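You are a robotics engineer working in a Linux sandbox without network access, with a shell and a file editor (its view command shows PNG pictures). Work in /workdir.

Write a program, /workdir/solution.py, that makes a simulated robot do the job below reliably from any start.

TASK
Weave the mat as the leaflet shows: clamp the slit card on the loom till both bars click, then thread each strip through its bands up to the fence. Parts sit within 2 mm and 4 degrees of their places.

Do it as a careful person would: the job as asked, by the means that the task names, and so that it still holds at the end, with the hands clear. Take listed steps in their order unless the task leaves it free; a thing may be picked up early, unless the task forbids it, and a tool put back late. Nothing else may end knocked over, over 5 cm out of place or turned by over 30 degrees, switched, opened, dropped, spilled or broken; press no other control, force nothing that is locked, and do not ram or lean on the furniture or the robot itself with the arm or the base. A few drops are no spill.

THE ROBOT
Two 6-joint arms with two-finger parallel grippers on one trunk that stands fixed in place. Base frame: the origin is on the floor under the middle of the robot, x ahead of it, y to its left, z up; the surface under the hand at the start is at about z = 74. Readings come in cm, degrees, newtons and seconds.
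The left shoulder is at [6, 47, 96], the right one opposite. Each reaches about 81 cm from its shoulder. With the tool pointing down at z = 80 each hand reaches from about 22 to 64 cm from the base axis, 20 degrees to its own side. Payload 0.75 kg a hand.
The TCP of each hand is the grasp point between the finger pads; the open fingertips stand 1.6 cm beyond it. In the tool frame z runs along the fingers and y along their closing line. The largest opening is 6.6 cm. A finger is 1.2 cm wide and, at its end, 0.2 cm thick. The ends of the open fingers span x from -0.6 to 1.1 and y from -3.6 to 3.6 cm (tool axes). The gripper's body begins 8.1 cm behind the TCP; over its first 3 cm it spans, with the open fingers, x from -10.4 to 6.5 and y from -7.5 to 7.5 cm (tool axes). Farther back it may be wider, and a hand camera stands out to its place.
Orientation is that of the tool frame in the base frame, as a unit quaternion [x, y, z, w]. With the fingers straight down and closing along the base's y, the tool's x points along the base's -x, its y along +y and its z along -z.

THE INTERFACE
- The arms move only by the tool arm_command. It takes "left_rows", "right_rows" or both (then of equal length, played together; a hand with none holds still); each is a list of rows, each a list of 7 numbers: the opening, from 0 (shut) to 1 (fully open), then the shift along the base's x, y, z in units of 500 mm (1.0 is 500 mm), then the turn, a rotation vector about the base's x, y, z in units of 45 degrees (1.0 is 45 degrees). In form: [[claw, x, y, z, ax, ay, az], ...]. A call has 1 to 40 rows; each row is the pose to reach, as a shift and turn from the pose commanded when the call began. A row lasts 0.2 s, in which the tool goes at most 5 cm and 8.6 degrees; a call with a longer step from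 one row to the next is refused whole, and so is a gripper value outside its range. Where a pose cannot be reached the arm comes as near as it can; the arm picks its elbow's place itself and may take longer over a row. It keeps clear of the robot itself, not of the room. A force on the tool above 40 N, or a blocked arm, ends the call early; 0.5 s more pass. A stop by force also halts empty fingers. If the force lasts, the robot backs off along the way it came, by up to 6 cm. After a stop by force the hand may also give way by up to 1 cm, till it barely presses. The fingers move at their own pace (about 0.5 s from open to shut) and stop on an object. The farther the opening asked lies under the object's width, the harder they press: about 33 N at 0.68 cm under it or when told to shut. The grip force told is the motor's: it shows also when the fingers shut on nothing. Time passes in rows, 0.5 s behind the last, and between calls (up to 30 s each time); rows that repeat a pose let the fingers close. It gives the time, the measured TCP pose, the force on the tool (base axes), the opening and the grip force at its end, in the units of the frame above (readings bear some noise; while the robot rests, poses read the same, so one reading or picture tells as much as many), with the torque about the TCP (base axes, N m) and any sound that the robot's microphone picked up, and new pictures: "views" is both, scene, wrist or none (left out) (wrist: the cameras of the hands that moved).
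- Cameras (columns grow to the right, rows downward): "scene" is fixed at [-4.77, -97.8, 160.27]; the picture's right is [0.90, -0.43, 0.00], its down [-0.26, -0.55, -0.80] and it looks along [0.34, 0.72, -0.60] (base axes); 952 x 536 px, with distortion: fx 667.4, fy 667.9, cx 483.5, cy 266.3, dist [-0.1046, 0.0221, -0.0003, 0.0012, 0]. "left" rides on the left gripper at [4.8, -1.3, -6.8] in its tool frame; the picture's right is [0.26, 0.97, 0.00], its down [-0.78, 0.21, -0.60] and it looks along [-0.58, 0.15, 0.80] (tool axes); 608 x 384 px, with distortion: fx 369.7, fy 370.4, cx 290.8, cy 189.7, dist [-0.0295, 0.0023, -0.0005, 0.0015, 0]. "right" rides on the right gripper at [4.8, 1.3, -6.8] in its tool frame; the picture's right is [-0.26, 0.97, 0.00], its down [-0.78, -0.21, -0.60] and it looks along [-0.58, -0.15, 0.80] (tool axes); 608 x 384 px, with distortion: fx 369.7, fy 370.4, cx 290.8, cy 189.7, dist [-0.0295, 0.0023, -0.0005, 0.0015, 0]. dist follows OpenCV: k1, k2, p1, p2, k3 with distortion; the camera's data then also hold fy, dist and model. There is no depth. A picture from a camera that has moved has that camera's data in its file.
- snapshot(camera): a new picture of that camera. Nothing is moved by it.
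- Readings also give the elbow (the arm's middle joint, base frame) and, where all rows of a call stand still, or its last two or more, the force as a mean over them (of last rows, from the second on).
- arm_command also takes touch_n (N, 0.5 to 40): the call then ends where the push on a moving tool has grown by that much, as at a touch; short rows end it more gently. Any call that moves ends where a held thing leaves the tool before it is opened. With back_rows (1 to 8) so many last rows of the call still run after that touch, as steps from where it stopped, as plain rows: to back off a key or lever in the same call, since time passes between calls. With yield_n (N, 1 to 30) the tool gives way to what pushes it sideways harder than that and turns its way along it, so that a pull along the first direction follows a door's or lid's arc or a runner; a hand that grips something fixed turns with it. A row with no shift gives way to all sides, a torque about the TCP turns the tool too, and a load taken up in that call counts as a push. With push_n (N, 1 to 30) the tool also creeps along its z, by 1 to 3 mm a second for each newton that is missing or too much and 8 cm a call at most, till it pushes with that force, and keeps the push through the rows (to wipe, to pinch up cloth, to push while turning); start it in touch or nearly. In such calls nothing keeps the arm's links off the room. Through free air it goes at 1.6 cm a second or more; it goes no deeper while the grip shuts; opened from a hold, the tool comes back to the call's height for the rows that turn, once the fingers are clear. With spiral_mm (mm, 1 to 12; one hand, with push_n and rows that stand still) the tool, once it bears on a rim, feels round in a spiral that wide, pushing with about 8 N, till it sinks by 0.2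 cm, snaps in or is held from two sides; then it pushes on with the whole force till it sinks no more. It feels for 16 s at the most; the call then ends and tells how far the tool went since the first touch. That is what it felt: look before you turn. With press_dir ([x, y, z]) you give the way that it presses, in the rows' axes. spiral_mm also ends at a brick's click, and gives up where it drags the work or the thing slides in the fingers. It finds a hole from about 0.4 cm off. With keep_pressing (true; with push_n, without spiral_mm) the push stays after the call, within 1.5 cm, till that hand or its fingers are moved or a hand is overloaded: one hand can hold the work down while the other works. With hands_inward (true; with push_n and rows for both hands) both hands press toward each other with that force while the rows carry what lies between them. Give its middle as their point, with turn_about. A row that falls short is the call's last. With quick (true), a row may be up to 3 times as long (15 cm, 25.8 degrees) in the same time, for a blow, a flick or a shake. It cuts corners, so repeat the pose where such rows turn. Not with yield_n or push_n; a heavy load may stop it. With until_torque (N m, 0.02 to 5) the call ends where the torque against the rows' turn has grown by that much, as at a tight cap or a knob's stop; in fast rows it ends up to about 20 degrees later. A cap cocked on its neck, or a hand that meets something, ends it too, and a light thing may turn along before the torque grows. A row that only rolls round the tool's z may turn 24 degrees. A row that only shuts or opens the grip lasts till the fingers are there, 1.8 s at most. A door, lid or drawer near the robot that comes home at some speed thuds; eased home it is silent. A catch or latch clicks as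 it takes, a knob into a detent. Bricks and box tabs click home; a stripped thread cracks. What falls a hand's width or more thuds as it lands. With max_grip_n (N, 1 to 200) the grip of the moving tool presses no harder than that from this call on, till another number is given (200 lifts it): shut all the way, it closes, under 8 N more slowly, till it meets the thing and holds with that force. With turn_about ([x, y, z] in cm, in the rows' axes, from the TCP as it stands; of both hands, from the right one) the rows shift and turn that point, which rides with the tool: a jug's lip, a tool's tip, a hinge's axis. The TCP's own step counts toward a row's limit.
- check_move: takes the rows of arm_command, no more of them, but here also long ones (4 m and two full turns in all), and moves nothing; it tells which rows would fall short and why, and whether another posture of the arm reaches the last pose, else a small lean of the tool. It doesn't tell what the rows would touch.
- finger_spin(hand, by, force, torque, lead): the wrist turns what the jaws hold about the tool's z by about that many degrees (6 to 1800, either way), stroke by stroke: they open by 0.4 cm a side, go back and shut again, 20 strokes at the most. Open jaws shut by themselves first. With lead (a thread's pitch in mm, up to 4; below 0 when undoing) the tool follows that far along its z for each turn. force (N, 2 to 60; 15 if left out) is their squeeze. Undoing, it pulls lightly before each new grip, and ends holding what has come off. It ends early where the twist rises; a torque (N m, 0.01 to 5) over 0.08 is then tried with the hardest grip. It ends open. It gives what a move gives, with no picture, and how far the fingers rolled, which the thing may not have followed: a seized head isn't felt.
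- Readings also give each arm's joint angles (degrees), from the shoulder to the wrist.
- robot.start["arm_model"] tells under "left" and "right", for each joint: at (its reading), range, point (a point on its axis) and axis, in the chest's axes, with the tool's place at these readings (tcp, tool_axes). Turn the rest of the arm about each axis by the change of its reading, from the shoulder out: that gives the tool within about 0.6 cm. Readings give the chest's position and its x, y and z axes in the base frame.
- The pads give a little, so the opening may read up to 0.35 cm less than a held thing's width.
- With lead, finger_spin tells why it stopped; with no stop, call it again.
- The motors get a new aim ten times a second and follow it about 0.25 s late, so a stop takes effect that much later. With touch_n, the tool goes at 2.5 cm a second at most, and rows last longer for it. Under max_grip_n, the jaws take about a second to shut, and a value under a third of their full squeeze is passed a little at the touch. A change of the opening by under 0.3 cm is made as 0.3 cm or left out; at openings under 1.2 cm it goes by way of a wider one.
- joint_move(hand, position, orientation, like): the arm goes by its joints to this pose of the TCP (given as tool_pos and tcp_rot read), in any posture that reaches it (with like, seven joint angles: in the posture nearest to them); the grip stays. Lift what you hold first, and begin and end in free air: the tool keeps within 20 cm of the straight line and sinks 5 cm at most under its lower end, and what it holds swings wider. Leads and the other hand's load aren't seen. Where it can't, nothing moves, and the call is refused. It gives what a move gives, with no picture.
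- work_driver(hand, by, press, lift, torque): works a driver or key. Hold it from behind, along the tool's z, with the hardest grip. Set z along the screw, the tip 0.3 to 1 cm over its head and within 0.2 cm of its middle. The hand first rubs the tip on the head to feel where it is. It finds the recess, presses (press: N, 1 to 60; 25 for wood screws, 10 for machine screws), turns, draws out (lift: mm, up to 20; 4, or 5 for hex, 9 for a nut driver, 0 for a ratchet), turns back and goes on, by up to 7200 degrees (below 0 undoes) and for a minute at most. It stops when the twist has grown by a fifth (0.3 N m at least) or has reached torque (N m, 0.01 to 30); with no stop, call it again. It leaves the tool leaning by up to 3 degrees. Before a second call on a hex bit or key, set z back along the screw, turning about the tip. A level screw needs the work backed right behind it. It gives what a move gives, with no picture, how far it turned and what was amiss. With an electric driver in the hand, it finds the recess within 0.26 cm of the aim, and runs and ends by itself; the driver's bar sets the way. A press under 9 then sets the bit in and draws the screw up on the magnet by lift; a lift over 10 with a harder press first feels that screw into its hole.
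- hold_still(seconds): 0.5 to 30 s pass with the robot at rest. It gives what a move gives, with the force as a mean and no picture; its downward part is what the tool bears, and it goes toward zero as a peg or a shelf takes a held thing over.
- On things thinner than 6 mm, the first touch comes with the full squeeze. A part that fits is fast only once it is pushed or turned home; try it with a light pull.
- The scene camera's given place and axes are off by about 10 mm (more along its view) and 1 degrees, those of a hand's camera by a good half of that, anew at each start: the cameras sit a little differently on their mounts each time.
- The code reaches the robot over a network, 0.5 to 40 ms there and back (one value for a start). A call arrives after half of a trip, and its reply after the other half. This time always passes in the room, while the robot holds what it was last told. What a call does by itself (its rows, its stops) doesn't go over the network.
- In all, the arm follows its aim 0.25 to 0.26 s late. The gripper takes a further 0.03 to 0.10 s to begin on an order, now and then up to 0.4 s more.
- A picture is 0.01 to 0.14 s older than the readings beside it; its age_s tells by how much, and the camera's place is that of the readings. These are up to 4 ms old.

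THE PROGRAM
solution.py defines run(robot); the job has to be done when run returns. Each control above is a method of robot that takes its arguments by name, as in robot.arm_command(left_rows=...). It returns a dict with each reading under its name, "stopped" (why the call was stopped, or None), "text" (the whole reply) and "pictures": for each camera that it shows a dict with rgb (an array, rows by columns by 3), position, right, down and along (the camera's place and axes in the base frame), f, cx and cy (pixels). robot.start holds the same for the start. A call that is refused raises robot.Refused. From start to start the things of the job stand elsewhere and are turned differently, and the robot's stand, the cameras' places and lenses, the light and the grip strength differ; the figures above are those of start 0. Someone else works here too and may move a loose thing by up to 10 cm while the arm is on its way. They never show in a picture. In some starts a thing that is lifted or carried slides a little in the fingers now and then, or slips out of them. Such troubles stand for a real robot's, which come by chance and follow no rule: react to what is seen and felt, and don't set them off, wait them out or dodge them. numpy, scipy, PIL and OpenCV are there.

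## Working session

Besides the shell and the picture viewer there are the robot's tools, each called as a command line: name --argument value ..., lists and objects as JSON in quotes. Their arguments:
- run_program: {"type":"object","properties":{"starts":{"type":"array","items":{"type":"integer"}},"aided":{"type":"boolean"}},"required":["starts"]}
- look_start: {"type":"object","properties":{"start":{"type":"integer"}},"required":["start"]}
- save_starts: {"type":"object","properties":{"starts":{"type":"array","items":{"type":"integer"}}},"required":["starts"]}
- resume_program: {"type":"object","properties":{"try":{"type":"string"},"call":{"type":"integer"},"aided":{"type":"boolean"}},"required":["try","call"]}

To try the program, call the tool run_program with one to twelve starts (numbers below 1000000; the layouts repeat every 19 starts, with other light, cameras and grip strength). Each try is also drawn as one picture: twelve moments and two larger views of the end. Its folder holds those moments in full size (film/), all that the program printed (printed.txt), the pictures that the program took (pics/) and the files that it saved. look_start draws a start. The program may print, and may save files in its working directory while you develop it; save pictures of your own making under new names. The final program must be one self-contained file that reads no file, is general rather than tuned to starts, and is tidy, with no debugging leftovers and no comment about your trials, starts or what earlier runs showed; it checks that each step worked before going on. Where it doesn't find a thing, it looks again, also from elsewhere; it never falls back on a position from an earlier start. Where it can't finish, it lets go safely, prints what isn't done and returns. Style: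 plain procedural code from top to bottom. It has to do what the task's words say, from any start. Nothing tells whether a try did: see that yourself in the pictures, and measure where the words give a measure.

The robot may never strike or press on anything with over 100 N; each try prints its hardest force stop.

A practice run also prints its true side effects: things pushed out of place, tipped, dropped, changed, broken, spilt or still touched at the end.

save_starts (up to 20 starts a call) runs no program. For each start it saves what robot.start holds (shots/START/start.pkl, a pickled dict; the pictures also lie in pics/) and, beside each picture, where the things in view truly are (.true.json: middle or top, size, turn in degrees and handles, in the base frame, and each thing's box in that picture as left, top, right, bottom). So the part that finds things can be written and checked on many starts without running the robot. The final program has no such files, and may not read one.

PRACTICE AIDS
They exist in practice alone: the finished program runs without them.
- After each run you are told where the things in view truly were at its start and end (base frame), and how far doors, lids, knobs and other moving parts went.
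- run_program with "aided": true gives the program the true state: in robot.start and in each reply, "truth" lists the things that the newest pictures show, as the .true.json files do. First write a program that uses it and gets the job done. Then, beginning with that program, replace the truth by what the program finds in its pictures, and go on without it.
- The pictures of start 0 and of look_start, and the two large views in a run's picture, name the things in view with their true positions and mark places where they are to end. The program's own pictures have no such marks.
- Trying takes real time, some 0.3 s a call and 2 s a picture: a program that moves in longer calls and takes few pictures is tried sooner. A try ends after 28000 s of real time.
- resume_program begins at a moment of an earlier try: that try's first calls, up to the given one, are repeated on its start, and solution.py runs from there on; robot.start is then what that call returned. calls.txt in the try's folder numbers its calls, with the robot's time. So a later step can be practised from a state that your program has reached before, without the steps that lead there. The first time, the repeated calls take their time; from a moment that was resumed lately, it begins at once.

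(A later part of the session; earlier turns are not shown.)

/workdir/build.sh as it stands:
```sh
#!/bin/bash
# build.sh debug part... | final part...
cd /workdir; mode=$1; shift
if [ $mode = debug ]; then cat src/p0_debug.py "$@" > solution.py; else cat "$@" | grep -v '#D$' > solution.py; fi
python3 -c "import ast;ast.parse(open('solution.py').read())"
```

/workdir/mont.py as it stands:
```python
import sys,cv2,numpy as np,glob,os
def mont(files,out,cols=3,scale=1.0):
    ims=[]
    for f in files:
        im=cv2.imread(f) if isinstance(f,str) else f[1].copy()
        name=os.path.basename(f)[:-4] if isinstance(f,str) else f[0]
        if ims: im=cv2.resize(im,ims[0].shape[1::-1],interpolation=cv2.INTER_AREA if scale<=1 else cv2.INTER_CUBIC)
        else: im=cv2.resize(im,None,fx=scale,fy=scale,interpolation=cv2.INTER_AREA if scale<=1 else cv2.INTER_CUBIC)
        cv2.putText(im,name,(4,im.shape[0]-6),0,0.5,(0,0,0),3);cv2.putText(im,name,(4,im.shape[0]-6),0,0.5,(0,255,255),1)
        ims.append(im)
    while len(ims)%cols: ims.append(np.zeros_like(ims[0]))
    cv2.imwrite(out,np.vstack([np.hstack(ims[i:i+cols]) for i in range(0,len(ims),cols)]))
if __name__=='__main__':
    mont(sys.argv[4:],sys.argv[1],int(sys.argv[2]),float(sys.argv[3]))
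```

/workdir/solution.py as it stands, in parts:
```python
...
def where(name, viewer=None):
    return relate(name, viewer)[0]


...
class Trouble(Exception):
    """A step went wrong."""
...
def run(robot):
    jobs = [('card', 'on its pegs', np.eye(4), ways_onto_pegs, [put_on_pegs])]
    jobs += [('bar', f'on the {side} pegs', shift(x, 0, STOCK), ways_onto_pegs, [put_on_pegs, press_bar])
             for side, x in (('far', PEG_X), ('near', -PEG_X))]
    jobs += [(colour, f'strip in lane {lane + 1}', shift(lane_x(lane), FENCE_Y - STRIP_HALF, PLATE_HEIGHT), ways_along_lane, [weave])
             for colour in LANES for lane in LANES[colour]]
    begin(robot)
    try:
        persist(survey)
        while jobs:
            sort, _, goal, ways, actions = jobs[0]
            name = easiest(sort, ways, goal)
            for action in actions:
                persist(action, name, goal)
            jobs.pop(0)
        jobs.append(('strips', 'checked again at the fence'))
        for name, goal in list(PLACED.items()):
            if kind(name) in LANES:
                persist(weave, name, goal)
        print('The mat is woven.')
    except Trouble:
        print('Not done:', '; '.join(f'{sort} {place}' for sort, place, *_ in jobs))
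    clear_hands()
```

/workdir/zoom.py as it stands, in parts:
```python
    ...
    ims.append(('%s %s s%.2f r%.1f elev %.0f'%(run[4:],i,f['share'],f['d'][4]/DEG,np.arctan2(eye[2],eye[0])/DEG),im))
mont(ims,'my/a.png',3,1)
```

View /workdir/runs/020_start205/film.png

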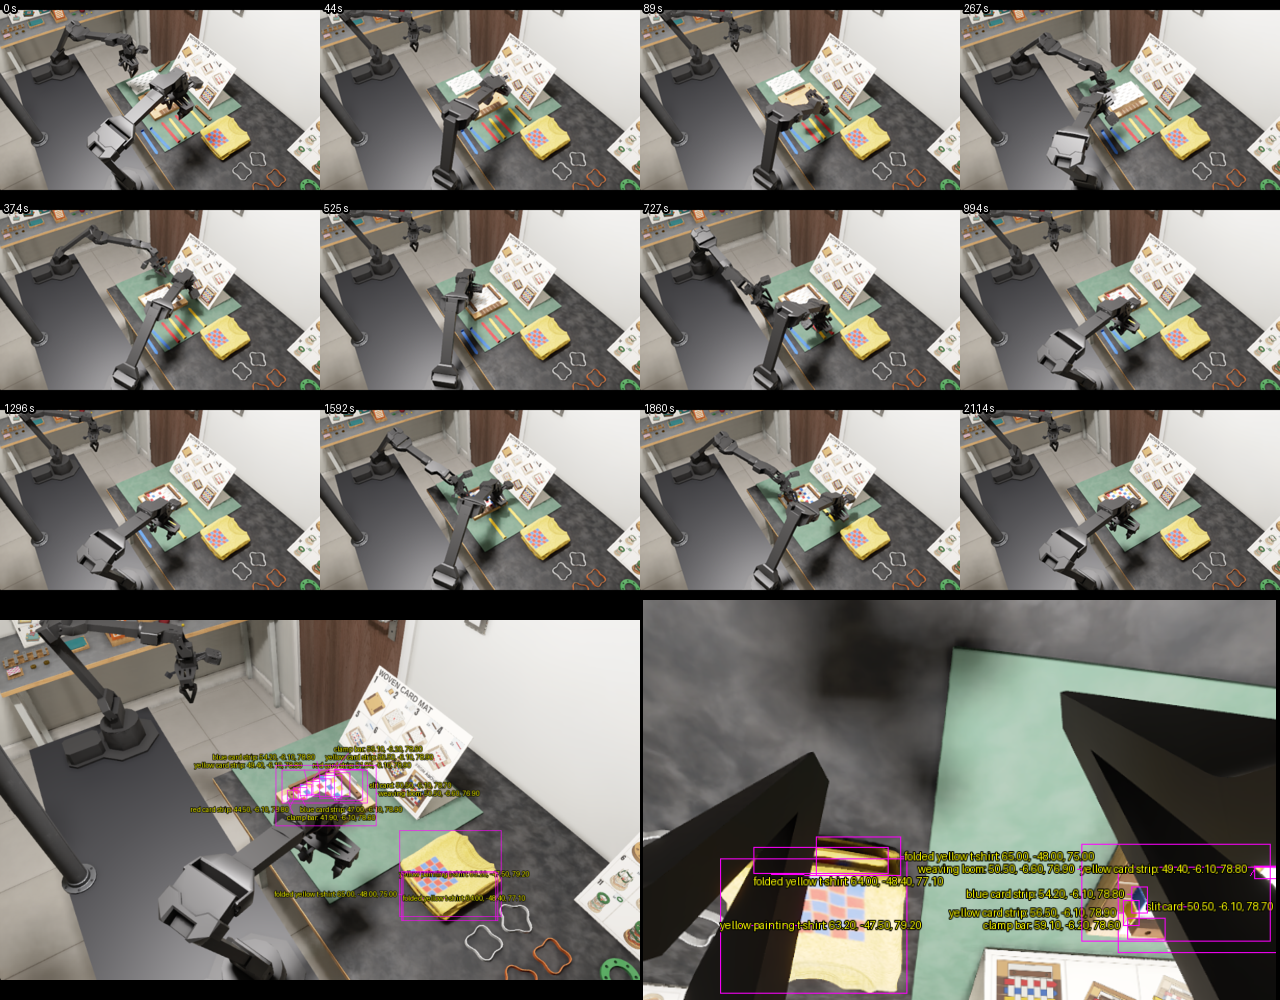

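```bash
cd /workdir && cat > last.py <<'E'
# last.py RUN n [cols] [calls...] -> my/a.png
import sys,glob,re,cv2,numpy as np
fs=sorted(glob.glob(f'runs/{sys.argv[1]}/pics/*.png'),key=lambda f:int(re.findall(r'(\d+)_\w+\.png',f)[0]))
fs=[f for f in fs if 'scene' not in f]
sel=eval('fs['+sys.argv[2]+']') if ':' in sys.argv[2] else [fs[i] for i in eval(sys.argv[2])]
cols=int(sys.argv[3]) if len(sys.argv)>3 else 2; sc=float(sys.argv[4]) if len(sys.argv)>4 else 1
ims=[]
for f in sel:
    im=cv2.resize(cv2.imread(f),None,fx=sc,fy=sc,interpolation=cv2.INTER_AREA if sc<1 else cv2.INTER_CUBIC); cv2.putText(im,f'{fs.index(f)} '+f.split('/')[-1][:-4],(4,14),0,.5,(255,0,255),1); ims.append(im)
while len(ims)%cols: ims.append(ims[0]*0)
cv2.imwrite('my/a.png',np.vstack([np.hstack(ims[i:i+cols]) for i in range(0,len(ims),cols)])); print(len(fs))
E
python3 last.py 020_start205 -6:
```

```text
200
```

View /workdir/my/a.png

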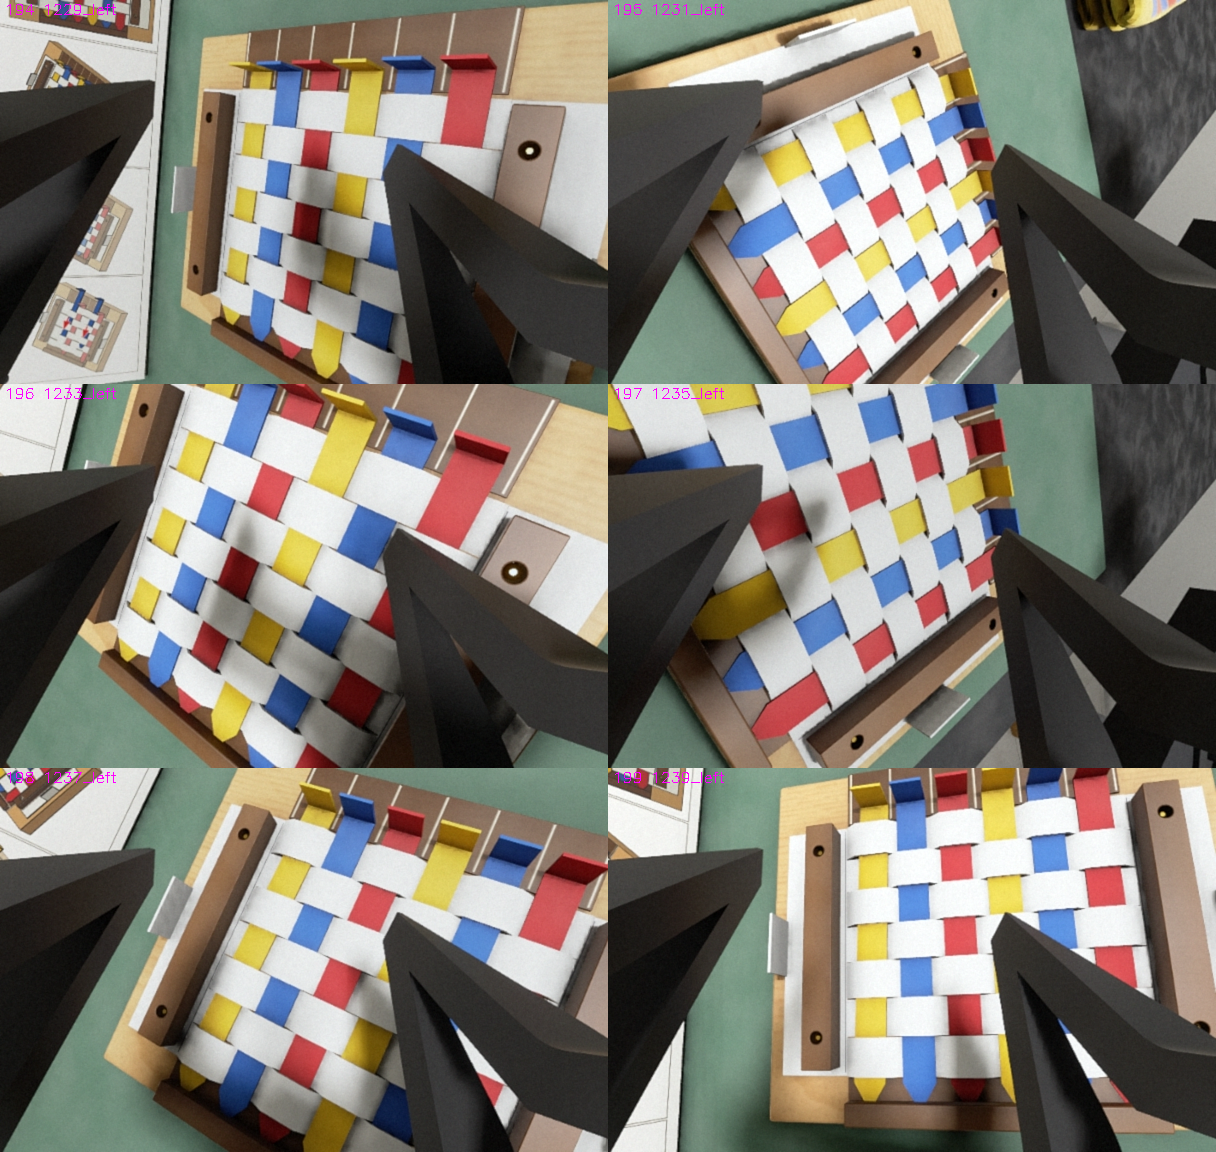

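```bash
cd /workdir; grep -v -E "arm_command$|snapshot$" runs/020_start211/calls.txt | head -30; ls runs/020_start211/pics/*.png | sed 's/.*\///; s/.png//' | sort -n | tr '\n' ' '
```

```text
1 0.9 s joint_move
2 1.8 s joint_move
252 498.7 s joint_move
253 499.5 s joint_move
380 696.2 s joint_move
381 696.9 s joint_move
390 724.2 s joint_move
391 724.9 s joint_move
400 754.3 s joint_move
401 755.1 s joint_move
410 784.0 s joint_move
411 784.8 s joint_move
418 806.5 s joint_move
419 807.2 s joint_move
428 835.9 s joint_move
429 836.7 s joint_move
438 866.0 s joint_move
439 866.7 s joint_move
442 869.7 s joint_move
443 870.5 s joint_move
000_left 000_right 000_scene 003_left 007_right 011_right 014_right 017_right 020_left 026_left 028_left 032_left 036_right 040_right 043_right 045_right 048_right 051_right 054_right 057_left 060_left 062_left 065_left 068_left 073_left 075_left 078_right 080_right 087_right 092_right 101_right 108_right 110_left 114_left 120_left 126_left 129_left 131_right 134_right 142_right 149_right 162_right 164_left 166_right 168_right 175_right 183_right 209_right 211_left 213_right 215_right 223_right 230_right 256_right 258_left 260_right 263_right 270_right 285_right 288_left 291_left 295_left 303_left 305_left 307_right 310_right 317_right 321_right 344_right 346_left 348_right 350_right 357_right 362_right 366_right 373_right 376_right 379_left 396_right 398_right 401_right 419_right 421_right 423_right 431_right 433_right 442_right 444_right 451_right 453_right 460_right 463_right 471_right 474_right 
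```

View /workdir/runs/020_start211/film.png

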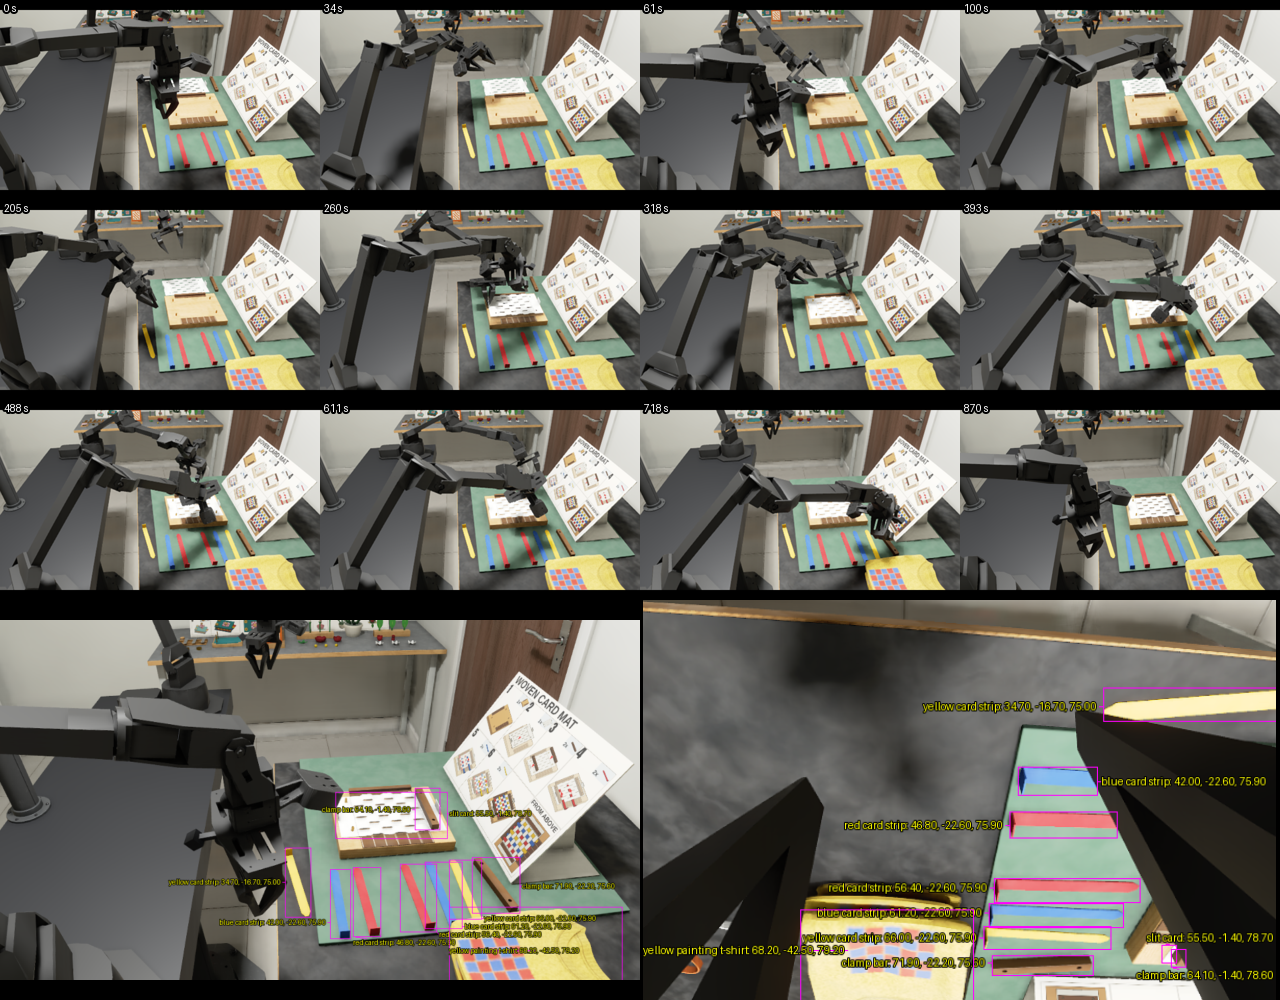

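```bash
cd /workdir && python3 last.py 020_start211 "[51,52,53,75,76,77,78,79]" 2 && cat t8.py && cat lib.py | head -40
```

```text
93
# offline planning check on true layouts
import lib
from lib import *
lib.say=lambda *a:0
def true_state(n,dK=(0,0)):
    r=fresh(n); cnt={}
    for t in r.truth:
        m=t['name']
        if 'yaw' not in t: continue
        T=shift(*dK)@frame(t['centre'][:2]+[max(t['foot_top_z'][0],74.5)])@turn('z',(t['yaw']+90)*DEG)
        k={'slit card':'card','clamp bar':'bar','weaving loom':'loom'}.get(m,m.split()[0] if m.endswith('strip') else None)
        if not k: continue
        if k=='loom': T=T@shift(0,.5,2.8)
        cnt[k]=cnt.get(k,0)+1; name=k if k in('loom','card') else f'{k} {cnt[k]}'
        declare(name,T,np.zeros(6)); MODEL[name]=shape_of(name)
    attach('board',None)
if __name__=='__main__':
  for n in eval(sys.argv[1]):
    true_state(n,eval(sys.argv[2]) if len(sys.argv)>2 else (0,0)); out=[]; t0=time.time()
    jobs=[('card',np.eye(4),ways_onto_pegs)]+[('bar',shift(x,0,STOCK),ways_onto_pegs) for x in(PEG_X,-PEG_X)]+[(c,shift(lane_x(l),.05,.21),ways_along_lane) for c in LANES for l in LANES[c]]
    for sort,goal,ways in jobs:
        name=easiest(sort,ways,goal)
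        if name not in MODEL: out.append(name+' ?'); MODEL[name]=shape_of(name)
        else:
            W=ways(name,goal); p=plan_grip(name,W); s=''
            if p["cost"]>8:
                try: T=stopover(name,W,p["cost"]); T=where(name) if T is None else T; declare(name,T,np.zeros(6)); p=plan_grip(name,W); s='VIA '
                except Trouble: out.append('FAIL '+name)
            if p['cost']<np.inf:
                c,last=best_way(p['hand'],name,p['grip'],W,obstacles(name)); L=inv(where('loom')@goal)@last
                s+='%s%d'%(p['hand'][0].upper(),round(np.arccos(-p['grip'][2,2])/DEG))
                if sort=='bar': s+='/y%.0f/r%d/p%d'%(abs(apply(p['grip'],[.35,0,1.6])[1]),abs(round(show(p['roll'])[4])),round(np.arccos(min(1,L[2,2]))/DEG))
                elif sort!='card': s+='/%.1f'%-L[1,3]
                out.append(s+'(%.1f)'%p['cost'])
        declare(name,goal,np.zeros(6),'loom'); PLACED[name]=goal
    print(n,where('loom')[:2,3],' '.join(out),'%.0fs'%(time.time()-t0),flush=True)
import glob,sys
sys.path.insert(0,'dev')
exec(''.join(open(f).read() for f in sorted(glob.glob('/workdir/src/p[0-9]*.py'))))
from mont import mont
np.set_printoptions(precision=2,suppress=True,linewidth=200)
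def restore(s):
    for k in('POSE','PARENT','SLOT','JOINTS','GAP','AIM','CLAW','BIAS','BAND'): globals()[k].clear(); globals()[k].update(s[k])
    COV[:]=s['COV']; MODEL.clear()
    for n in s['MODEL']: MODEL[n]=build(finger_faces(GAP[n]),.1) if n in HANDS else build(board_faces(),5) if n=='board' else shape_of(n)
def load(run): return pickle.load(open(f'/workdir/runs/{run}/log.pkl','rb'))
def pics(run): return [e for e in load(run) if 'picture' in e]
def view_of(e): restore(e['state']); h=e['camera'].split()[0]; DEBUG['reply']={}; DEBUG['log'].clear(); return take_view(h,dict(pictures={h:e['picture']}))
def bgr(v): return np.ascontiguousarray(v['rgb'][:,:,::-1].clip(0,255).astype(np.uint8))

import json
class Stub:
    def __init__(s,n): s.start=pickle.load(open(f'/workdir/shots/{n}/start.pkl','rb')); s.truth=json.load(open(f'/workdir/shots/{n}/pics/000_scene.true.json'))['things']
    def joint_move(s,**k): return s.start
def fresh(n):
    for d in(POSE,PARENT,SLOT,MODEL,JOINTS,GAP,PLACED): d.clear()
    COV[:]=0; DEBUG['log'].clear(); r=Stub(n); begin(r); return r
```

View /workdir/my/a.png

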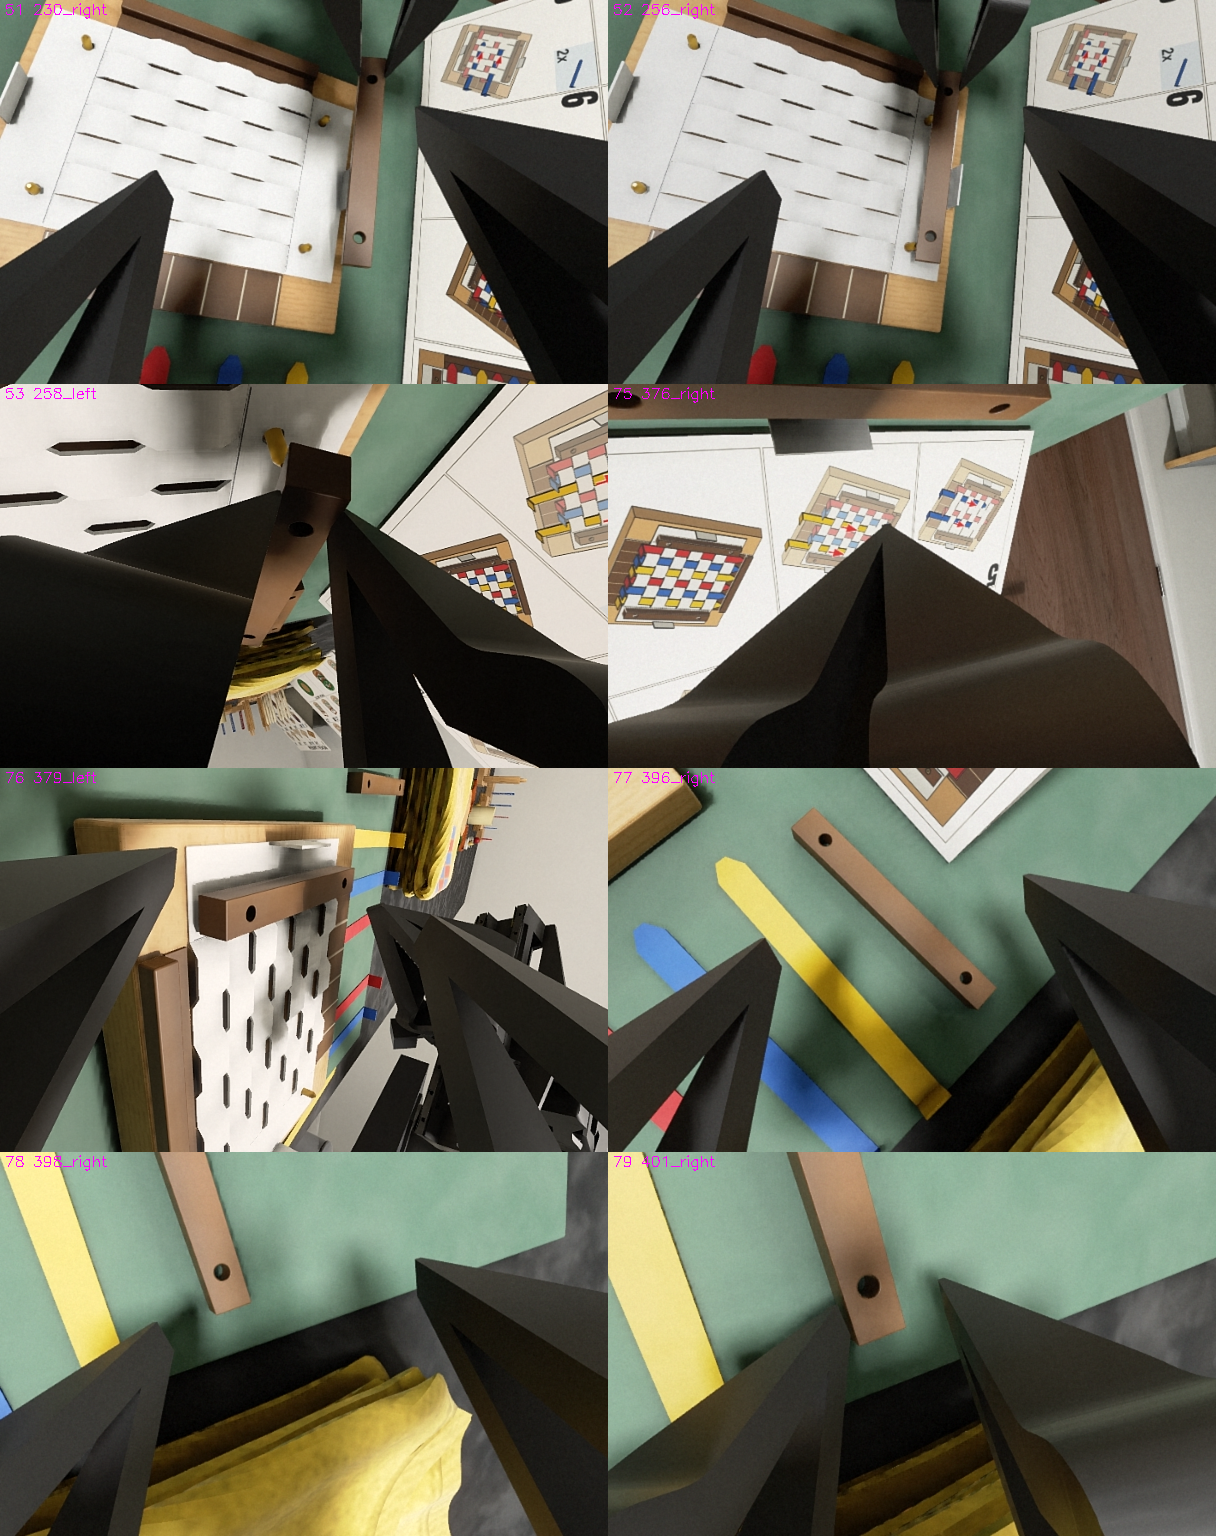

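```bash
cd /workdir && ./build.sh debug src/p[1-9]*.py && python3 - <<'E'
s=open('solution.py').read()
s=s.replace("            jobs.pop(0)\n","            jobs.pop(0)\n            if len(jobs) <= (6 if where('loom')[0, 3] > 53.5 else 4): raise Trouble('enough')\n")
open('solution.py','w').write(s)
E
```

```text
(no output)
```

run_program --starts '[211,205,230,249,268,287]' --aided true

```text
start 211: the program ran to its end; ended at 631 s after 329 calls; force stops 0; side effects: none; picture: runs/021_start211/film.png
truly, at the start (base frame, cm): slit card middle [55.5, 19.6, 75.9], turned -88.0 degrees; red card strip middle [56.4, -22.6, 75.9], turned -88.0 degrees; blue card strip middle [42.0, -22.6, 75.9], turned -90.0 degrees; yellow card strip middle [66.0, -22.6, 75.9], turned -92.0 degrees; red card strip middle [46.8, -22.6, 75.9], turned -88.0 degrees; blue card strip middle [61.2, -22.6, 75.9], turned -90.0 degrees; yellow card strip middle [34.7, -16.7, 75.0], turned 100.0 degrees; clamp bar middle [71.0, 19.6, 75.6], turned -93.0 degrees; clamp bar middle [71.0, -22.4, 75.6], turned -87.0 degrees; weaving loom middle [55.5, -1.9, 76.9], turned -90.0 degrees; yellow painting t-shirt middle [68.2, -42.5, 79.2], its own corners (two of the hem, then the upper outer ends) [[79.2, -40.0, 79.5], [78.9, -47.5, 78.9], [71.0, -49.2, 79.1], [71.2, -36.2, 79.2]], the middle of its top edge [79.3, -42.3, 79.1], 28% lying open; folded yellow t-shirt middle [69.0, -43.4, 77.1], turned -89.0 degrees; folded yellow t-shirt middle [70.0, -43.0, 75.0], turned -91.0 degrees; weaving board middle [66.5, -1.4, 74.4], turned -90.0 degrees
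truly, at the end (base frame, cm): slit card middle [55.5, -1.4, 78.7], turned -90.0 degrees; red card strip middle [56.4, -22.6, 75.9], turned -88.0 degrees; blue card strip middle [42.0, -22.6, 75.9], turned -90.0 degrees; yellow card strip middle [66.0, -22.6, 75.9], turned -92.0 degrees; red card strip middle [46.8, -22.6, 75.9], turned -88.0 degrees; blue card strip middle [61.2, -22.6, 75.9], turned -90.0 degrees; yellow card strip middle [34.7, -16.7, 75.0], turned 100.0 degrees; clamp bar middle [64.1, -1.4, 78.6], turned -90.0 degrees; clamp bar middle [46.9, -1.4, 78.6], turned -90.0 degrees; yellow painting t-shirt middle [68.2, -42.5, 79.2], its own corners (two of the hem, then the upper outer ends) [[79.2, -40.0, 79.5], [78.9, -47.5, 78.9], [71.0, -49.2, 79.1], [71.2, -36.2, 79.2]], the middle of its top edge [79.3, -42.3, 79.1], 28% lying open
Mishap: no grip takes the bar 1 to its place
Not done: red strip in lane 1; red strip in lane 4; blue strip in lane 2; blue strip in lane 5; yellow strip in lane 3; yellow strip in lane 6

start 205: the program ran to its end; ended at 753 s after 359 calls; force stops 0; side effects: none; picture: runs/021_start205/film.png
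truly, at the start (base frame, cm): slit card middle [50.5, 14.6, 75.9], turned -88.0 degrees; red card strip middle [51.4, -27.6, 75.9], turned -88.0 degrees; blue card strip middle [34.7, -28.4, 75.9], turned 96.0 degrees; yellow card strip middle [61.0, -27.6, 75.9], turned -92.0 degrees; red card strip middle [41.8, -27.6, 75.9], turned -88.0 degrees; blue card strip middle [29.0, -26.6, 75.0], turned 89.0 degrees; yellow card strip middle [46.6, -27.6, 75.9], turned -92.0 degrees; clamp bar middle [69.9, 20.4, 75.6], turned -157.0 degrees; clamp bar middle [66.0, -27.4, 75.6], turned -87.0 degrees; weaving loom middle [50.5, -6.9, 76.9], turned -90.0 degrees; weaving board middle [61.5, -6.4, 74.4], turned -90.0 degrees; yellow painting t-shirt middle [63.2, -47.5, 79.2], its own corners (two of the hem, then the upper outer ends) [[74.2, -45.0, 79.5], [73.9, -52.5, 78.9], [66.0, -54.2, 79.1], [66.2, -41.2, 79.2]], the middle of its top edge [74.3, -47.3, 79.1], 28% lying open; folded yellow t-shirt middle [64.0, -48.4, 77.1], turned -89.0 degrees
truly, at the end (base frame, cm): slit card middle [50.5, -6.4, 78.7], turned -90.0 degrees; red card strip middle [44.5, -6.4, 78.8], turned -90.0 degrees; blue card strip middle [34.7, -28.4, 75.9], turned 96.0 degrees; yellow card strip middle [61.0, -27.6, 75.9], turned -92.0 degrees; red card strip middle [51.6, -6.4, 78.8], turned -90.0 degrees; blue card strip middle [29.0, -26.6, 75.0], turned 89.0 degrees; yellow card strip middle [46.6, -27.6, 75.9], turned -92.0 degrees; clamp bar middle [41.9, -6.4, 78.6], turned 90.0 degrees; clamp bar middle [59.1, -6.4, 78.6], turned -90.0 degrees; yellow painting t-shirt middle [63.2, -47.5, 79.2], its own corners (two of the hem, then the upper outer ends) [[74.2, -45.0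, 79.5], [73.9, -52.5, 78.9], [66.0, -54.2, 79.1], [66.2, -41.2, 79.2]], the middle of its top edge [74.3, -47.3, 79.1], 28% lying open; folded yellow t-shirt middle [64.0, -48.4, 77.1], turned -89.0 degrees; folded yellow t-shirt middle [65.0, -48.0, 75.0], turned -91.0 degrees; weaving loom middle [50.5, -6.9, 76.9], turned -90.0 degrees
Not done: blue strip in lane 2; blue strip in lane 5; yellow strip in lane 3; yellow strip in lane 6

start 230: the program ran to its end; ended at 823 s after 393 calls; force stops 1, the hardest at 40 N; side effects: none; picture: runs/021_start230/film.png
truly, at the start (base frame, cm): slit card middle [55.5, 19.6, 75.9], turned -88.0 degrees; red card strip middle [56.4, -22.6, 75.9], turned -88.0 degrees; blue card strip middle [42.0, -22.6, 75.9], turned -90.0 degrees; yellow card strip middle [66.0, -22.6, 75.9], turned -92.0 degrees; red card strip middle [46.8, -22.6, 75.9], turned -88.0 degrees; blue card strip middle [61.2, -22.6, 75.9], turned -90.0 degrees; yellow card strip middle [34.7, -16.6, 75.0], turned 100.0 degrees; clamp bar middle [71.0, 19.6, 75.6], turned -93.0 degrees; clamp bar middle [71.0, -22.4, 75.6], turned -87.0 degrees; weaving loom middle [55.5, -1.9, 76.9], turned -90.0 degrees; weaving board middle [66.5, -1.4, 74.4], turned -90.0 degrees
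truly, at the end (base frame, cm): slit card middle [55.5, -1.3, 78.7], turned -90.0 degrees; red card strip middle [56.4, -22.6, 75.9], turned -88.0 degrees; blue card strip middle [42.0, -22.6, 75.9], turned -90.0 degrees; yellow card strip middle [66.0, -22.6, 75.9], turned -92.0 degrees; red card strip middle [46.8, -22.6, 75.9], turned -88.0 degrees; blue card strip middle [61.2, -22.6, 75.9], turned -90.0 degrees; yellow card strip middle [34.7, -16.6, 75.0], turned 100.0 degrees; clamp bar middle [64.1, -1.3, 78.6], turned -90.0 degrees; clamp bar middle [46.9, -1.4, 78.6], turned -90.0 degrees; yellow painting t-shirt middle [68.2, -42.5, 79.2], its own corners (two of the hem, then the upper outer ends) [[79.2, -40.0, 79.5], [78.9, -47.5, 78.9], [71.0, -49.2, 79.1], [71.3, -36.2, 79.2]], the middle of its top edge [79.3, -42.3, 79.1], 28% lying open
Mishap: the left arm was stopped: stopped in row 3 (left hand): the force on the tool passed its limit at 40 N (the readings are from after the stop); the commanded pose is now the measured one
Not done: red strip in lane 1; red strip in lane 4; blue strip in lane 2; blue strip in lane 5; yellow strip in lane 3; yellow strip in lane 6

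start 249: the program ran to its end; ended at 540 s after 236 calls; force stops 0; side effects: none; picture: runs/021_start249/film.png
truly, at the start (base frame, cm): slit card middle [55.5, 19.6, 75.9], turned -88.0 degrees; red card strip middle [56.4, -22.6, 75.9], turned -88.0 degrees; blue card strip middle [42.0, -22.6, 75.9], turned -90.0 degrees; yellow card strip middle [66.0, -22.6, 75.9], turned -92.0 degrees; red card strip middle [46.8, -22.6, 75.9], turned -88.0 degrees; blue card strip middle [61.2, -22.6, 75.9], turned -90.0 degrees; yellow card strip middle [34.7, -16.7, 75.0], turned 100.0 degrees; clamp bar middle [71.0, 19.6, 75.6], turned -93.0 degrees; clamp bar middle [71.0, -22.4, 75.6], turned -87.0 degrees; weaving loom middle [55.5, -1.9, 76.9], turned -90.0 degrees; weaving board middle [66.5, -1.4, 74.4], turned -90.0 degrees
truly, at the end (base frame, cm): slit card middle [55.5, -1.4, 78.7], turned -90.0 degrees; red card strip middle [56.4, -22.6, 75.9], turned -88.0 degrees; blue card strip middle [42.0, -22.6, 75.9], turned -90.0 degrees; yellow card strip middle [66.0, -22.6, 75.9], turned -92.0 degrees; red card strip middle [46.8, -22.6, 75.9], turned -88.0 degrees; blue card strip middle [61.2, -22.6, 75.9], turned -90.0 degrees; yellow card strip middle [34.7, -16.7, 75.0], turned 100.0 degrees; clamp bar middle [64.1, -1.4, 78.6], turned -90.0 degrees; clamp bar middle [46.9, -1.4, 78.6], turned -90.0 degrees; yellow painting t-shirt middle [68.2, -42.5, 79.2], its own corners (two of the hem, then the upper outer ends) [[79.2, -40.0, 79.5], [78.9, -47.5, 78.9], [71.0, -49.2, 79.1], [71.2, -36.2, 79.2]], the middle of its top edge [79.3, -42.3, 79.1], 28% lying open
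Mishap: no grip takes the bar 1 to its place
Not done: red strip in lane 1; red strip in lane 4; blue strip in lane 2; blue strip in lane 5; yellow strip in lane 3; yellow strip in lane 6

start 268: the program ran to its end; ended at 895 s after 432 calls; force stops 0; side effects: none; picture: runs/021_start268/film.png
truly, at the start (base frame, cm): slit card middle [55.5, 19.6, 75.9], turned -88.0 degrees; red card strip middle [56.4, -22.6, 75.9], turned -88.0 degrees; blue card strip middle [42.0, -22.6, 75.9], turned -90.0 degrees; yellow card strip middle [66.0, -22.6, 75.9], turned -92.0 degrees; red card strip middle [46.8, -22.6, 75.9], turned -88.0 degrees; blue card strip middle [61.2, -22.6, 75.9], turned -90.0 degrees; yellow card strip middle [34.7, -16.6, 75.0], turned 100.0 degrees; clamp bar middle [71.0, 19.6, 75.6], turned -93.0 degrees; clamp bar middle [71.0, -22.4, 75.6], turned -87.0 degrees; weaving loom middle [55.5, -1.9, 76.9], turned -90.0 degrees; yellow painting t-shirt middle [68.2, -42.5, 79.2], its own corners (two of the hem, then the upper outer ends) [[79.2, -40.0, 79.5], [78.9, -47.5, 78.9], [71.0, -49.2, 79.1], [71.3, -36.2, 79.2]], the middle of its top edge [79.3, -42.3, 79.1], 28% lying open; weaving board middle [66.5, -1.4, 74.4], turned -90.0 degrees; folded yellow t-shirt middle [69.0, -43.4, 77.1], turned -89.0 degrees; folded yellow t-shirt middle [70.0, -43.0, 75.0], turned -91.0 degrees
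truly, at the end (base frame, cm): slit card middle [55.6, 0.9, 78.7], turned -87.0 degrees; red card strip middle [56.4, -22.6, 75.9], turned -88.0 degrees; blue card strip middle [42.0, -22.6, 75.9], turned -90.0 degrees; yellow card strip middle [66.0, -22.6, 75.9], turned -92.0 degrees; red card strip middle [46.8, -22.6, 75.9], turned -88.0 degrees; blue card strip middle [61.2, -22.6, 75.9], turned -90.0 degrees; yellow card strip middle [34.7, -16.6, 75.0], turned 100.0 degrees; clamp bar middle [64.2, 1.3, 78.6], turned 93.0 degrees; clamp bar middle [47.0, 0.4, 78.6], turned -87.0 degrees; yellow painting t-shirt middle [68.2, -42.5, 79.2], its own corners (two of the hem, then the upper outer ends) [[79.2, -40.0, 79.5], [78.9, -47.5, 78.9], [71.0, -49.2, 79.1], [71.3, -36.2, 79.2]], the middle of its top edge [79.3, -42.3, 79.1], 28% lying open
Mishap: the bar 2 does not go onto the pegs
While clearing the hands: the right arm was stopped: stopped in row 18 (right hand): the held thing left the tool; the commanded pose is now the measured one
Mishap: the bar 2 is not to be found
Mishap: no grip takes the bar 1 to its place
Not done: red strip in lane 1; red strip in lane 4; blue strip in lane 2; blue strip in lane 5; yellow strip in lane 3; yellow strip in lane 6

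start 287: the program ran to its end; ended at 817 s after 424 calls; force stops 0; side effects: none; picture: runs/021_start287/film.png
truly, at the start (base frame, cm): slit card middle [55.5, 19.6, 75.9], turned -88.0 degrees; red card strip middle [56.4, -22.6, 75.9], turned -88.0 degrees; blue card strip middle [42.0, -22.6, 75.9], turned -90.0 degrees; yellow card strip middle [66.0, -22.6, 75.9], turned -92.0 degrees; red card strip middle [46.8, -22.6, 75.9], turned -88.0 degrees; blue card strip middle [61.2, -22.6, 75.9], turned -90.0 degrees; yellow card strip middle [34.7, -16.7, 75.0], turned 100.0 degrees; clamp bar middle [71.0, 19.6, 75.6], turned -93.0 degrees; clamp bar middle [71.0, -22.4, 75.6], turned -87.0 degrees; yellow painting t-shirt middle [68.2, -42.5, 79.2], its own corners (two of the hem, then the upper outer ends) [[79.2, -40.0, 79.5], [78.9, -47.5, 78.9], [71.0, -49.2, 79.1], [71.2, -36.2, 79.2]], the middle of its top edge [79.3, -42.3, 79.1], 28% lying open; weaving loom middle [55.5, -1.9, 76.9], turned -90.0 degrees; folded yellow t-shirt middle [69.0, -43.4, 77.1], turned -89.0 degrees; folded yellow t-shirt middle [70.0, -43.0, 75.0], turned -91.0 degrees; white wavy ring middle [64.0, -61.8, 74.5], turned -38.0 degrees; weaving board middle [66.5, -1.4, 74.4], turned -90.0 degrees
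truly, at the end (base frame, cm): slit card middle [55.4, -1.3, 78.7], turned -90.0 degrees; red card strip middle [56.4, -22.6, 75.9], turned -88.0 degrees; blue card strip middle [42.0, -22.6, 75.9], turned -90.0 degrees; yellow card strip middle [66.0, -22.6, 75.9], turned -92.0 degrees; red card strip middle [46.8, -22.6, 75.9], turned -88.0 degrees; blue card strip middle [61.2, -22.6, 75.9], turned -90.0 degrees; yellow card strip middle [34.7, -16.7, 75.0], turned 100.0 degrees; clamp bar middle [64.1, -1.4, 78.6], turned -90.0 degrees; clamp bar middle [46.9, -1.4, 78.6], turned -90.0 degrees; yellow painting t-shirt middle [68.2, -42.5, 79.2], its own corners (two of the hem, then the upper outer ends) [[79.2, -40.0, 79.5], [78.9, -47.5, 78.9], [71.0, -49.2, 79.1], [71.2, -36.2, 79.2]], the middle of its top edge [79.3, -42.3, 79.1], 28% lying open
Mishap: the bar 2 does not go onto the pegs
Not done: red strip in lane 1; red strip in lane 4; blue strip in lane 2; blue strip in lane 5; yellow strip in lane 3; yellow strip in lane 6
```

```bash
cd /workdir; for s in 211 230 249 268 287; do echo == $s; grep -E "pick|stopover|low:|TROUBLE|in hand|surprise| left \[| right \[" runs/021_start$s/said.txt | grep -v -E "settle|card" | cut -c1-170; done
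```

```text
== 211
  11.2 #7 surprise loom 143.16 [-0.22, 1.51, -1.13] [-1.73, 3.21, 1.96] 0.96
  59.0 #23 left [0.38, -0.12, -0.25, 1.35, 1.99, -2.13] [0.41, 0.34, 0.1, 0.1, 0.43, -0.0] [55.92, -0.32, 77.71, -0.14, 0.05, 0.66]
  83.3 #33 right [0.67, 0.04, -0.69, 0.86, -3.45, -4.0] [-0.14, 0.1, 0.07, 0.12, 0.49, 0.0] [56.19, -0.2, 77.7, -0.1, -0.03, 0.98]
 220.5 #57 in hand [0.01, 0.0, 0.05, -2.53, 0.01, 0.15] 0.03
 220.5 #57 low: roll 0.0 slack 2.6
 278.9 #91 pick bar 2 left 28.74 lean 30.0 [-0.0, 5.5] roll -28.0
 297.6 #103 in hand [0.05, 0.01, -0.45, -2.35, -1.67, 0.48] 1.5
 297.6 #103 low: roll 24.0 slack 0.54
 489.8 #257 TROUBLE no grip takes the bar 1 to its place
 520.4 #267 pick bar 1 right 6.84 lean 15.0 [0.0, 5.5] roll 28.0
 551.8 #281 in hand [-0.08, 0.06, -0.46, -1.86, 2.26, -0.63] 1.53
 551.8 #281 low: roll 0.0 slack 3.8
== 230
  14.1 #7 surprise loom 87.99 [-2.66, 0.73, 0.06] [0.94, 4.62, 0.45] 0.8
  57.8 #20 left [0.3, -0.08, -0.14, 1.29, 1.95, -2.0] [0.28, 0.09, -0.06, -0.04, 0.23, -0.0] [55.73, -0.67, 77.7, -0.11, -0.01, 0.58]
  82.7 #29 right [0.65, -0.05, -0.63, 0.91, -3.46, -3.88] [-0.57, -0.04, 0.14, -0.11, 0.46, 0.0] [55.76, -0.42, 77.67, -0.09, -0.0, 0.91]
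 286.1 #74 in hand [0.0, 0.06, 0.01, -2.7, 0.07, 0.04] 0.04
 286.1 #74 low: roll 0.0 slack 2.49
 365.5 #116 pick bar 1 left 80.98 lean 30.0 [0.0, -5.5] roll 28.0
 386.0 #129 in hand [0.14, 0.06, -0.75, 0.56, -1.46, -1.01] 1.48
 386.0 #129 low: roll 20.0 slack 0.55
 427.0 #162 surprise bar 1 82.94 [-0.08, -0.05, -0.25] [-2.59, -0.26, 1.17] 1.0
 508.0 #230 TROUBLE the left arm was stopped: stopped in row 3 (left hand): the force on the tool passed its limit at 40 N (the readings are from after the stop); the com
 540.5 #243 pick bar 1 left 28.05 lean 30.0 [0.0, 5.5] roll 0.0
 562.8 #257 in hand [-0.04, 0.11, 0.11, 0.09, -0.1, -0.02] 1.53
 562.8 #257 low: roll 24.0 slack 0.71
 732.5 #336 pick bar 2 right 5.39 lean 15.0 [0.0, 5.5] roll 28.0
 753.4 #351 in hand [0.01, 0.02, -0.49, -0.84, -0.17, 0.3] 1.53
 753.4 #351 low: roll 0.0 slack 4.93
== 249
  14.2 #7 surprise loom 67.69 [-0.28, 2.09, 0.12] [0.67, 4.57, 2.58] 0.8
  55.7 #19 left [0.54, 0.01, -0.25, 1.22, 1.97, -1.75] [0.31, -0.18, -0.08, -0.06, 0.22, -0.0] [55.94, -0.79, 77.7, -0.1, -0.02, 0.61]
  88.2 #30 right [0.48, -0.26, -0.51, 1.06, -3.53, -3.91] [-0.59, -0.09, 0.06, -0.15, 0.49, 0.0] [55.89, -0.64, 77.69, -0.08, 0.01, 0.7]
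 234.6 #56 in hand [-0.0, -0.05, 0.02, -0.4, 0.06, -0.15] 0.02
 234.6 #56 low: roll 0.0 slack 3.18
 293.9 #93 stopover 91.11 [40.67, 14.23, 74.87, -0.04, -0.01, -44.72]
 293.9 #93 pick bar 2 left 2.63 lean 15.0 [0.0, 2.0] roll -28.0
 316.7 #104 in hand [-0.02, -0.02, -0.54, -2.74, 0.35, -0.5] 1.48
 331.9 #111 pick bar 2 right 34.61 lean 30.0 [0.0, -5.5] roll 0.0
 351.7 #123 in hand [-0.05, 0.09, -0.02, -0.02, -0.01, 0.77] 1.52
 351.7 #123 low: roll 28.0 slack 1.53
 427.8 #171 TROUBLE no grip takes the bar 1 to its place
 453.9 #180 pick bar 1 right 6.12 lean 15.0 [-0.0, -5.5] roll -28.0
 468.6 #192 in hand [-0.13, 0.05, -0.62, 2.2, 1.08, 0.74] 1.52
 468.6 #192 low: roll 0.0 slack 4.93
== 268
  27.1 #12 surprise loom 79.56 [0.03, 1.07, -0.69] [-1.88, 3.33, 0.82] 0.94
  69.8 #25 left [0.11, -0.03, -0.2, 1.4, 1.99, -2.21] [0.63, -0.46, -0.03, 0.01, 0.26, 0.0] [55.92, -1.35, 77.71, -0.15, 0.02, 0.47]
  97.1 #34 right [0.15, 0.16, -0.56, 1.07, -3.55, -4.27] [-0.54, -0.38, 0.01, 0.24, 0.22, 0.0] [56.17, -1.16, 77.71, -0.16, -0.04, 0.64]
 217.4 #61 in hand [-0.01, -0.06, -0.02, -0.4, 0.11, -0.13] 0.03
 217.4 #61 low: roll 0.0 slack 3.22
 271.9 #91 stopover 79.83 [41.88, 12.51, 74.86, -0.15, 0.09, 129.45]
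 271.9 #91 pick bar 2 left 2.58 lean 15.0 [-0.0, -2.0] roll 28.0
 291.9 #105 in hand [-0.11, 0.19, -0.32, 2.79, 0.02, 0.44] 1.46
 318.8 #114 pick bar 2 right 34.63 lean 30.0 [0.0, 5.5] roll 0.0
 335.2 #124 in hand [0.02, -0.06, 0.02, -0.38, 0.35, 0.34] 1.51
 335.2 #124 low: roll 28.0 slack 1.3
 482.7 #250 TROUBLE the bar 2 does not go onto the pegs
 622.4 #293 TROUBLE the bar 2 is not to be found
 658.0 #303 pick bar 2 left 12.47 lean 40.0 [0.0, 5.5] roll 0.0
 681.4 #313 in hand [-0.04, -0.1, 0.06, -0.57, 0.57, -0.43] 1.51
 681.4 #313 low: roll 12.0 slack 1.07
 755.5 #360 TROUBLE no grip takes the bar 1 to its place
 796.3 #369 pick bar 1 right 6.4 lean 15.0 [-0.0, -5.5] roll -28.0
 809.8 #380 in hand [-0.02, 0.01, -0.59, 1.56, 0.21, 0.34] 1.48
 809.8 #380 low: roll 0.0 slack 3.26
== 287
  12.3 #7 surprise loom 88.74 [0.47, 2.49, -0.47] [-0.6, 4.51, 3.97] 0.88
  52.0 #20 left [0.74, 0.06, -0.37, 1.37, 1.97, -1.83] [0.72, 0.13, -0.06, -0.06, 0.34, -0.0] [56.6, -0.3, 77.61, -0.2, -0.02, 0.8]
  78.6 #30 right [0.61, 0.19, -0.79, 0.95, -3.43, -3.93] [0.03, 0.27, 0.11, 0.01, 0.38, 0.0] [56.4, -0.12, 77.61, -0.12, -0.03, 0.88]
 239.1 #53 in hand [-0.0, -0.03, 0.0, -0.05, 0.1, -0.15] 0.03
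 239.1 #53 low: roll 0.0 slack 3.28
 301.3 #84 stopover 82.52 [42.39, 14.73, 74.8, -0.08, -0.05, -28.81]
 301.3 #84 pick bar 2 left 2.54 lean 15.0 [0.0, 2.0] roll -28.0
 317.9 #94 in hand [-0.03, 0.16, -0.69, 0.47, -0.01, 0.07] 1.48
 345.2 #103 pick bar 2 right 34.3 lean 35.0 [-0.0, -5.5] roll 0.0
 364.1 #116 in hand [0.01, 0.15, 0.03, 0.23, 0.01, 0.28] 1.51
 364.1 #116 low: roll 24.0 slack 0.93
 402.2 #148 surprise bar 2 83.26 [-0.21, -0.3, 0.29] [0.08, 0.77, -0.84] 0.79
 522.0 #254 surprise bar 2 102.02 [-0.59, -0.36, -0.81] [-1.65, -0.03, 0.23] 0.95
 549.3 #280 TROUBLE the bar 2 does not go onto the pegs
 593.0 #296 pick bar 2 right 35.98 lean 30.0 [0.0, 5.5] roll 0.0
 626.0 #310 in hand [-0.02, -0.2, 0.11, -1.17, 0.07, 0.15] 1.51
 626.0 #310 low: roll 28.0 slack 1.09
 719.1 #366 pick bar 1 right 6.03 lean 15.0 [0.0, 5.5] roll 28.0
 736.7 #380 in hand [0.05, -0.02, -0.72, -0.67, -1.26, 0.21] 1.5
 736.7 #380 low: roll 0.0 slack 5.26
 759.8 #387 surprise bar 1 49.11 [-0.0, -0.02, -0.12] [1.12, -5.44, -0.96] 0.94
```

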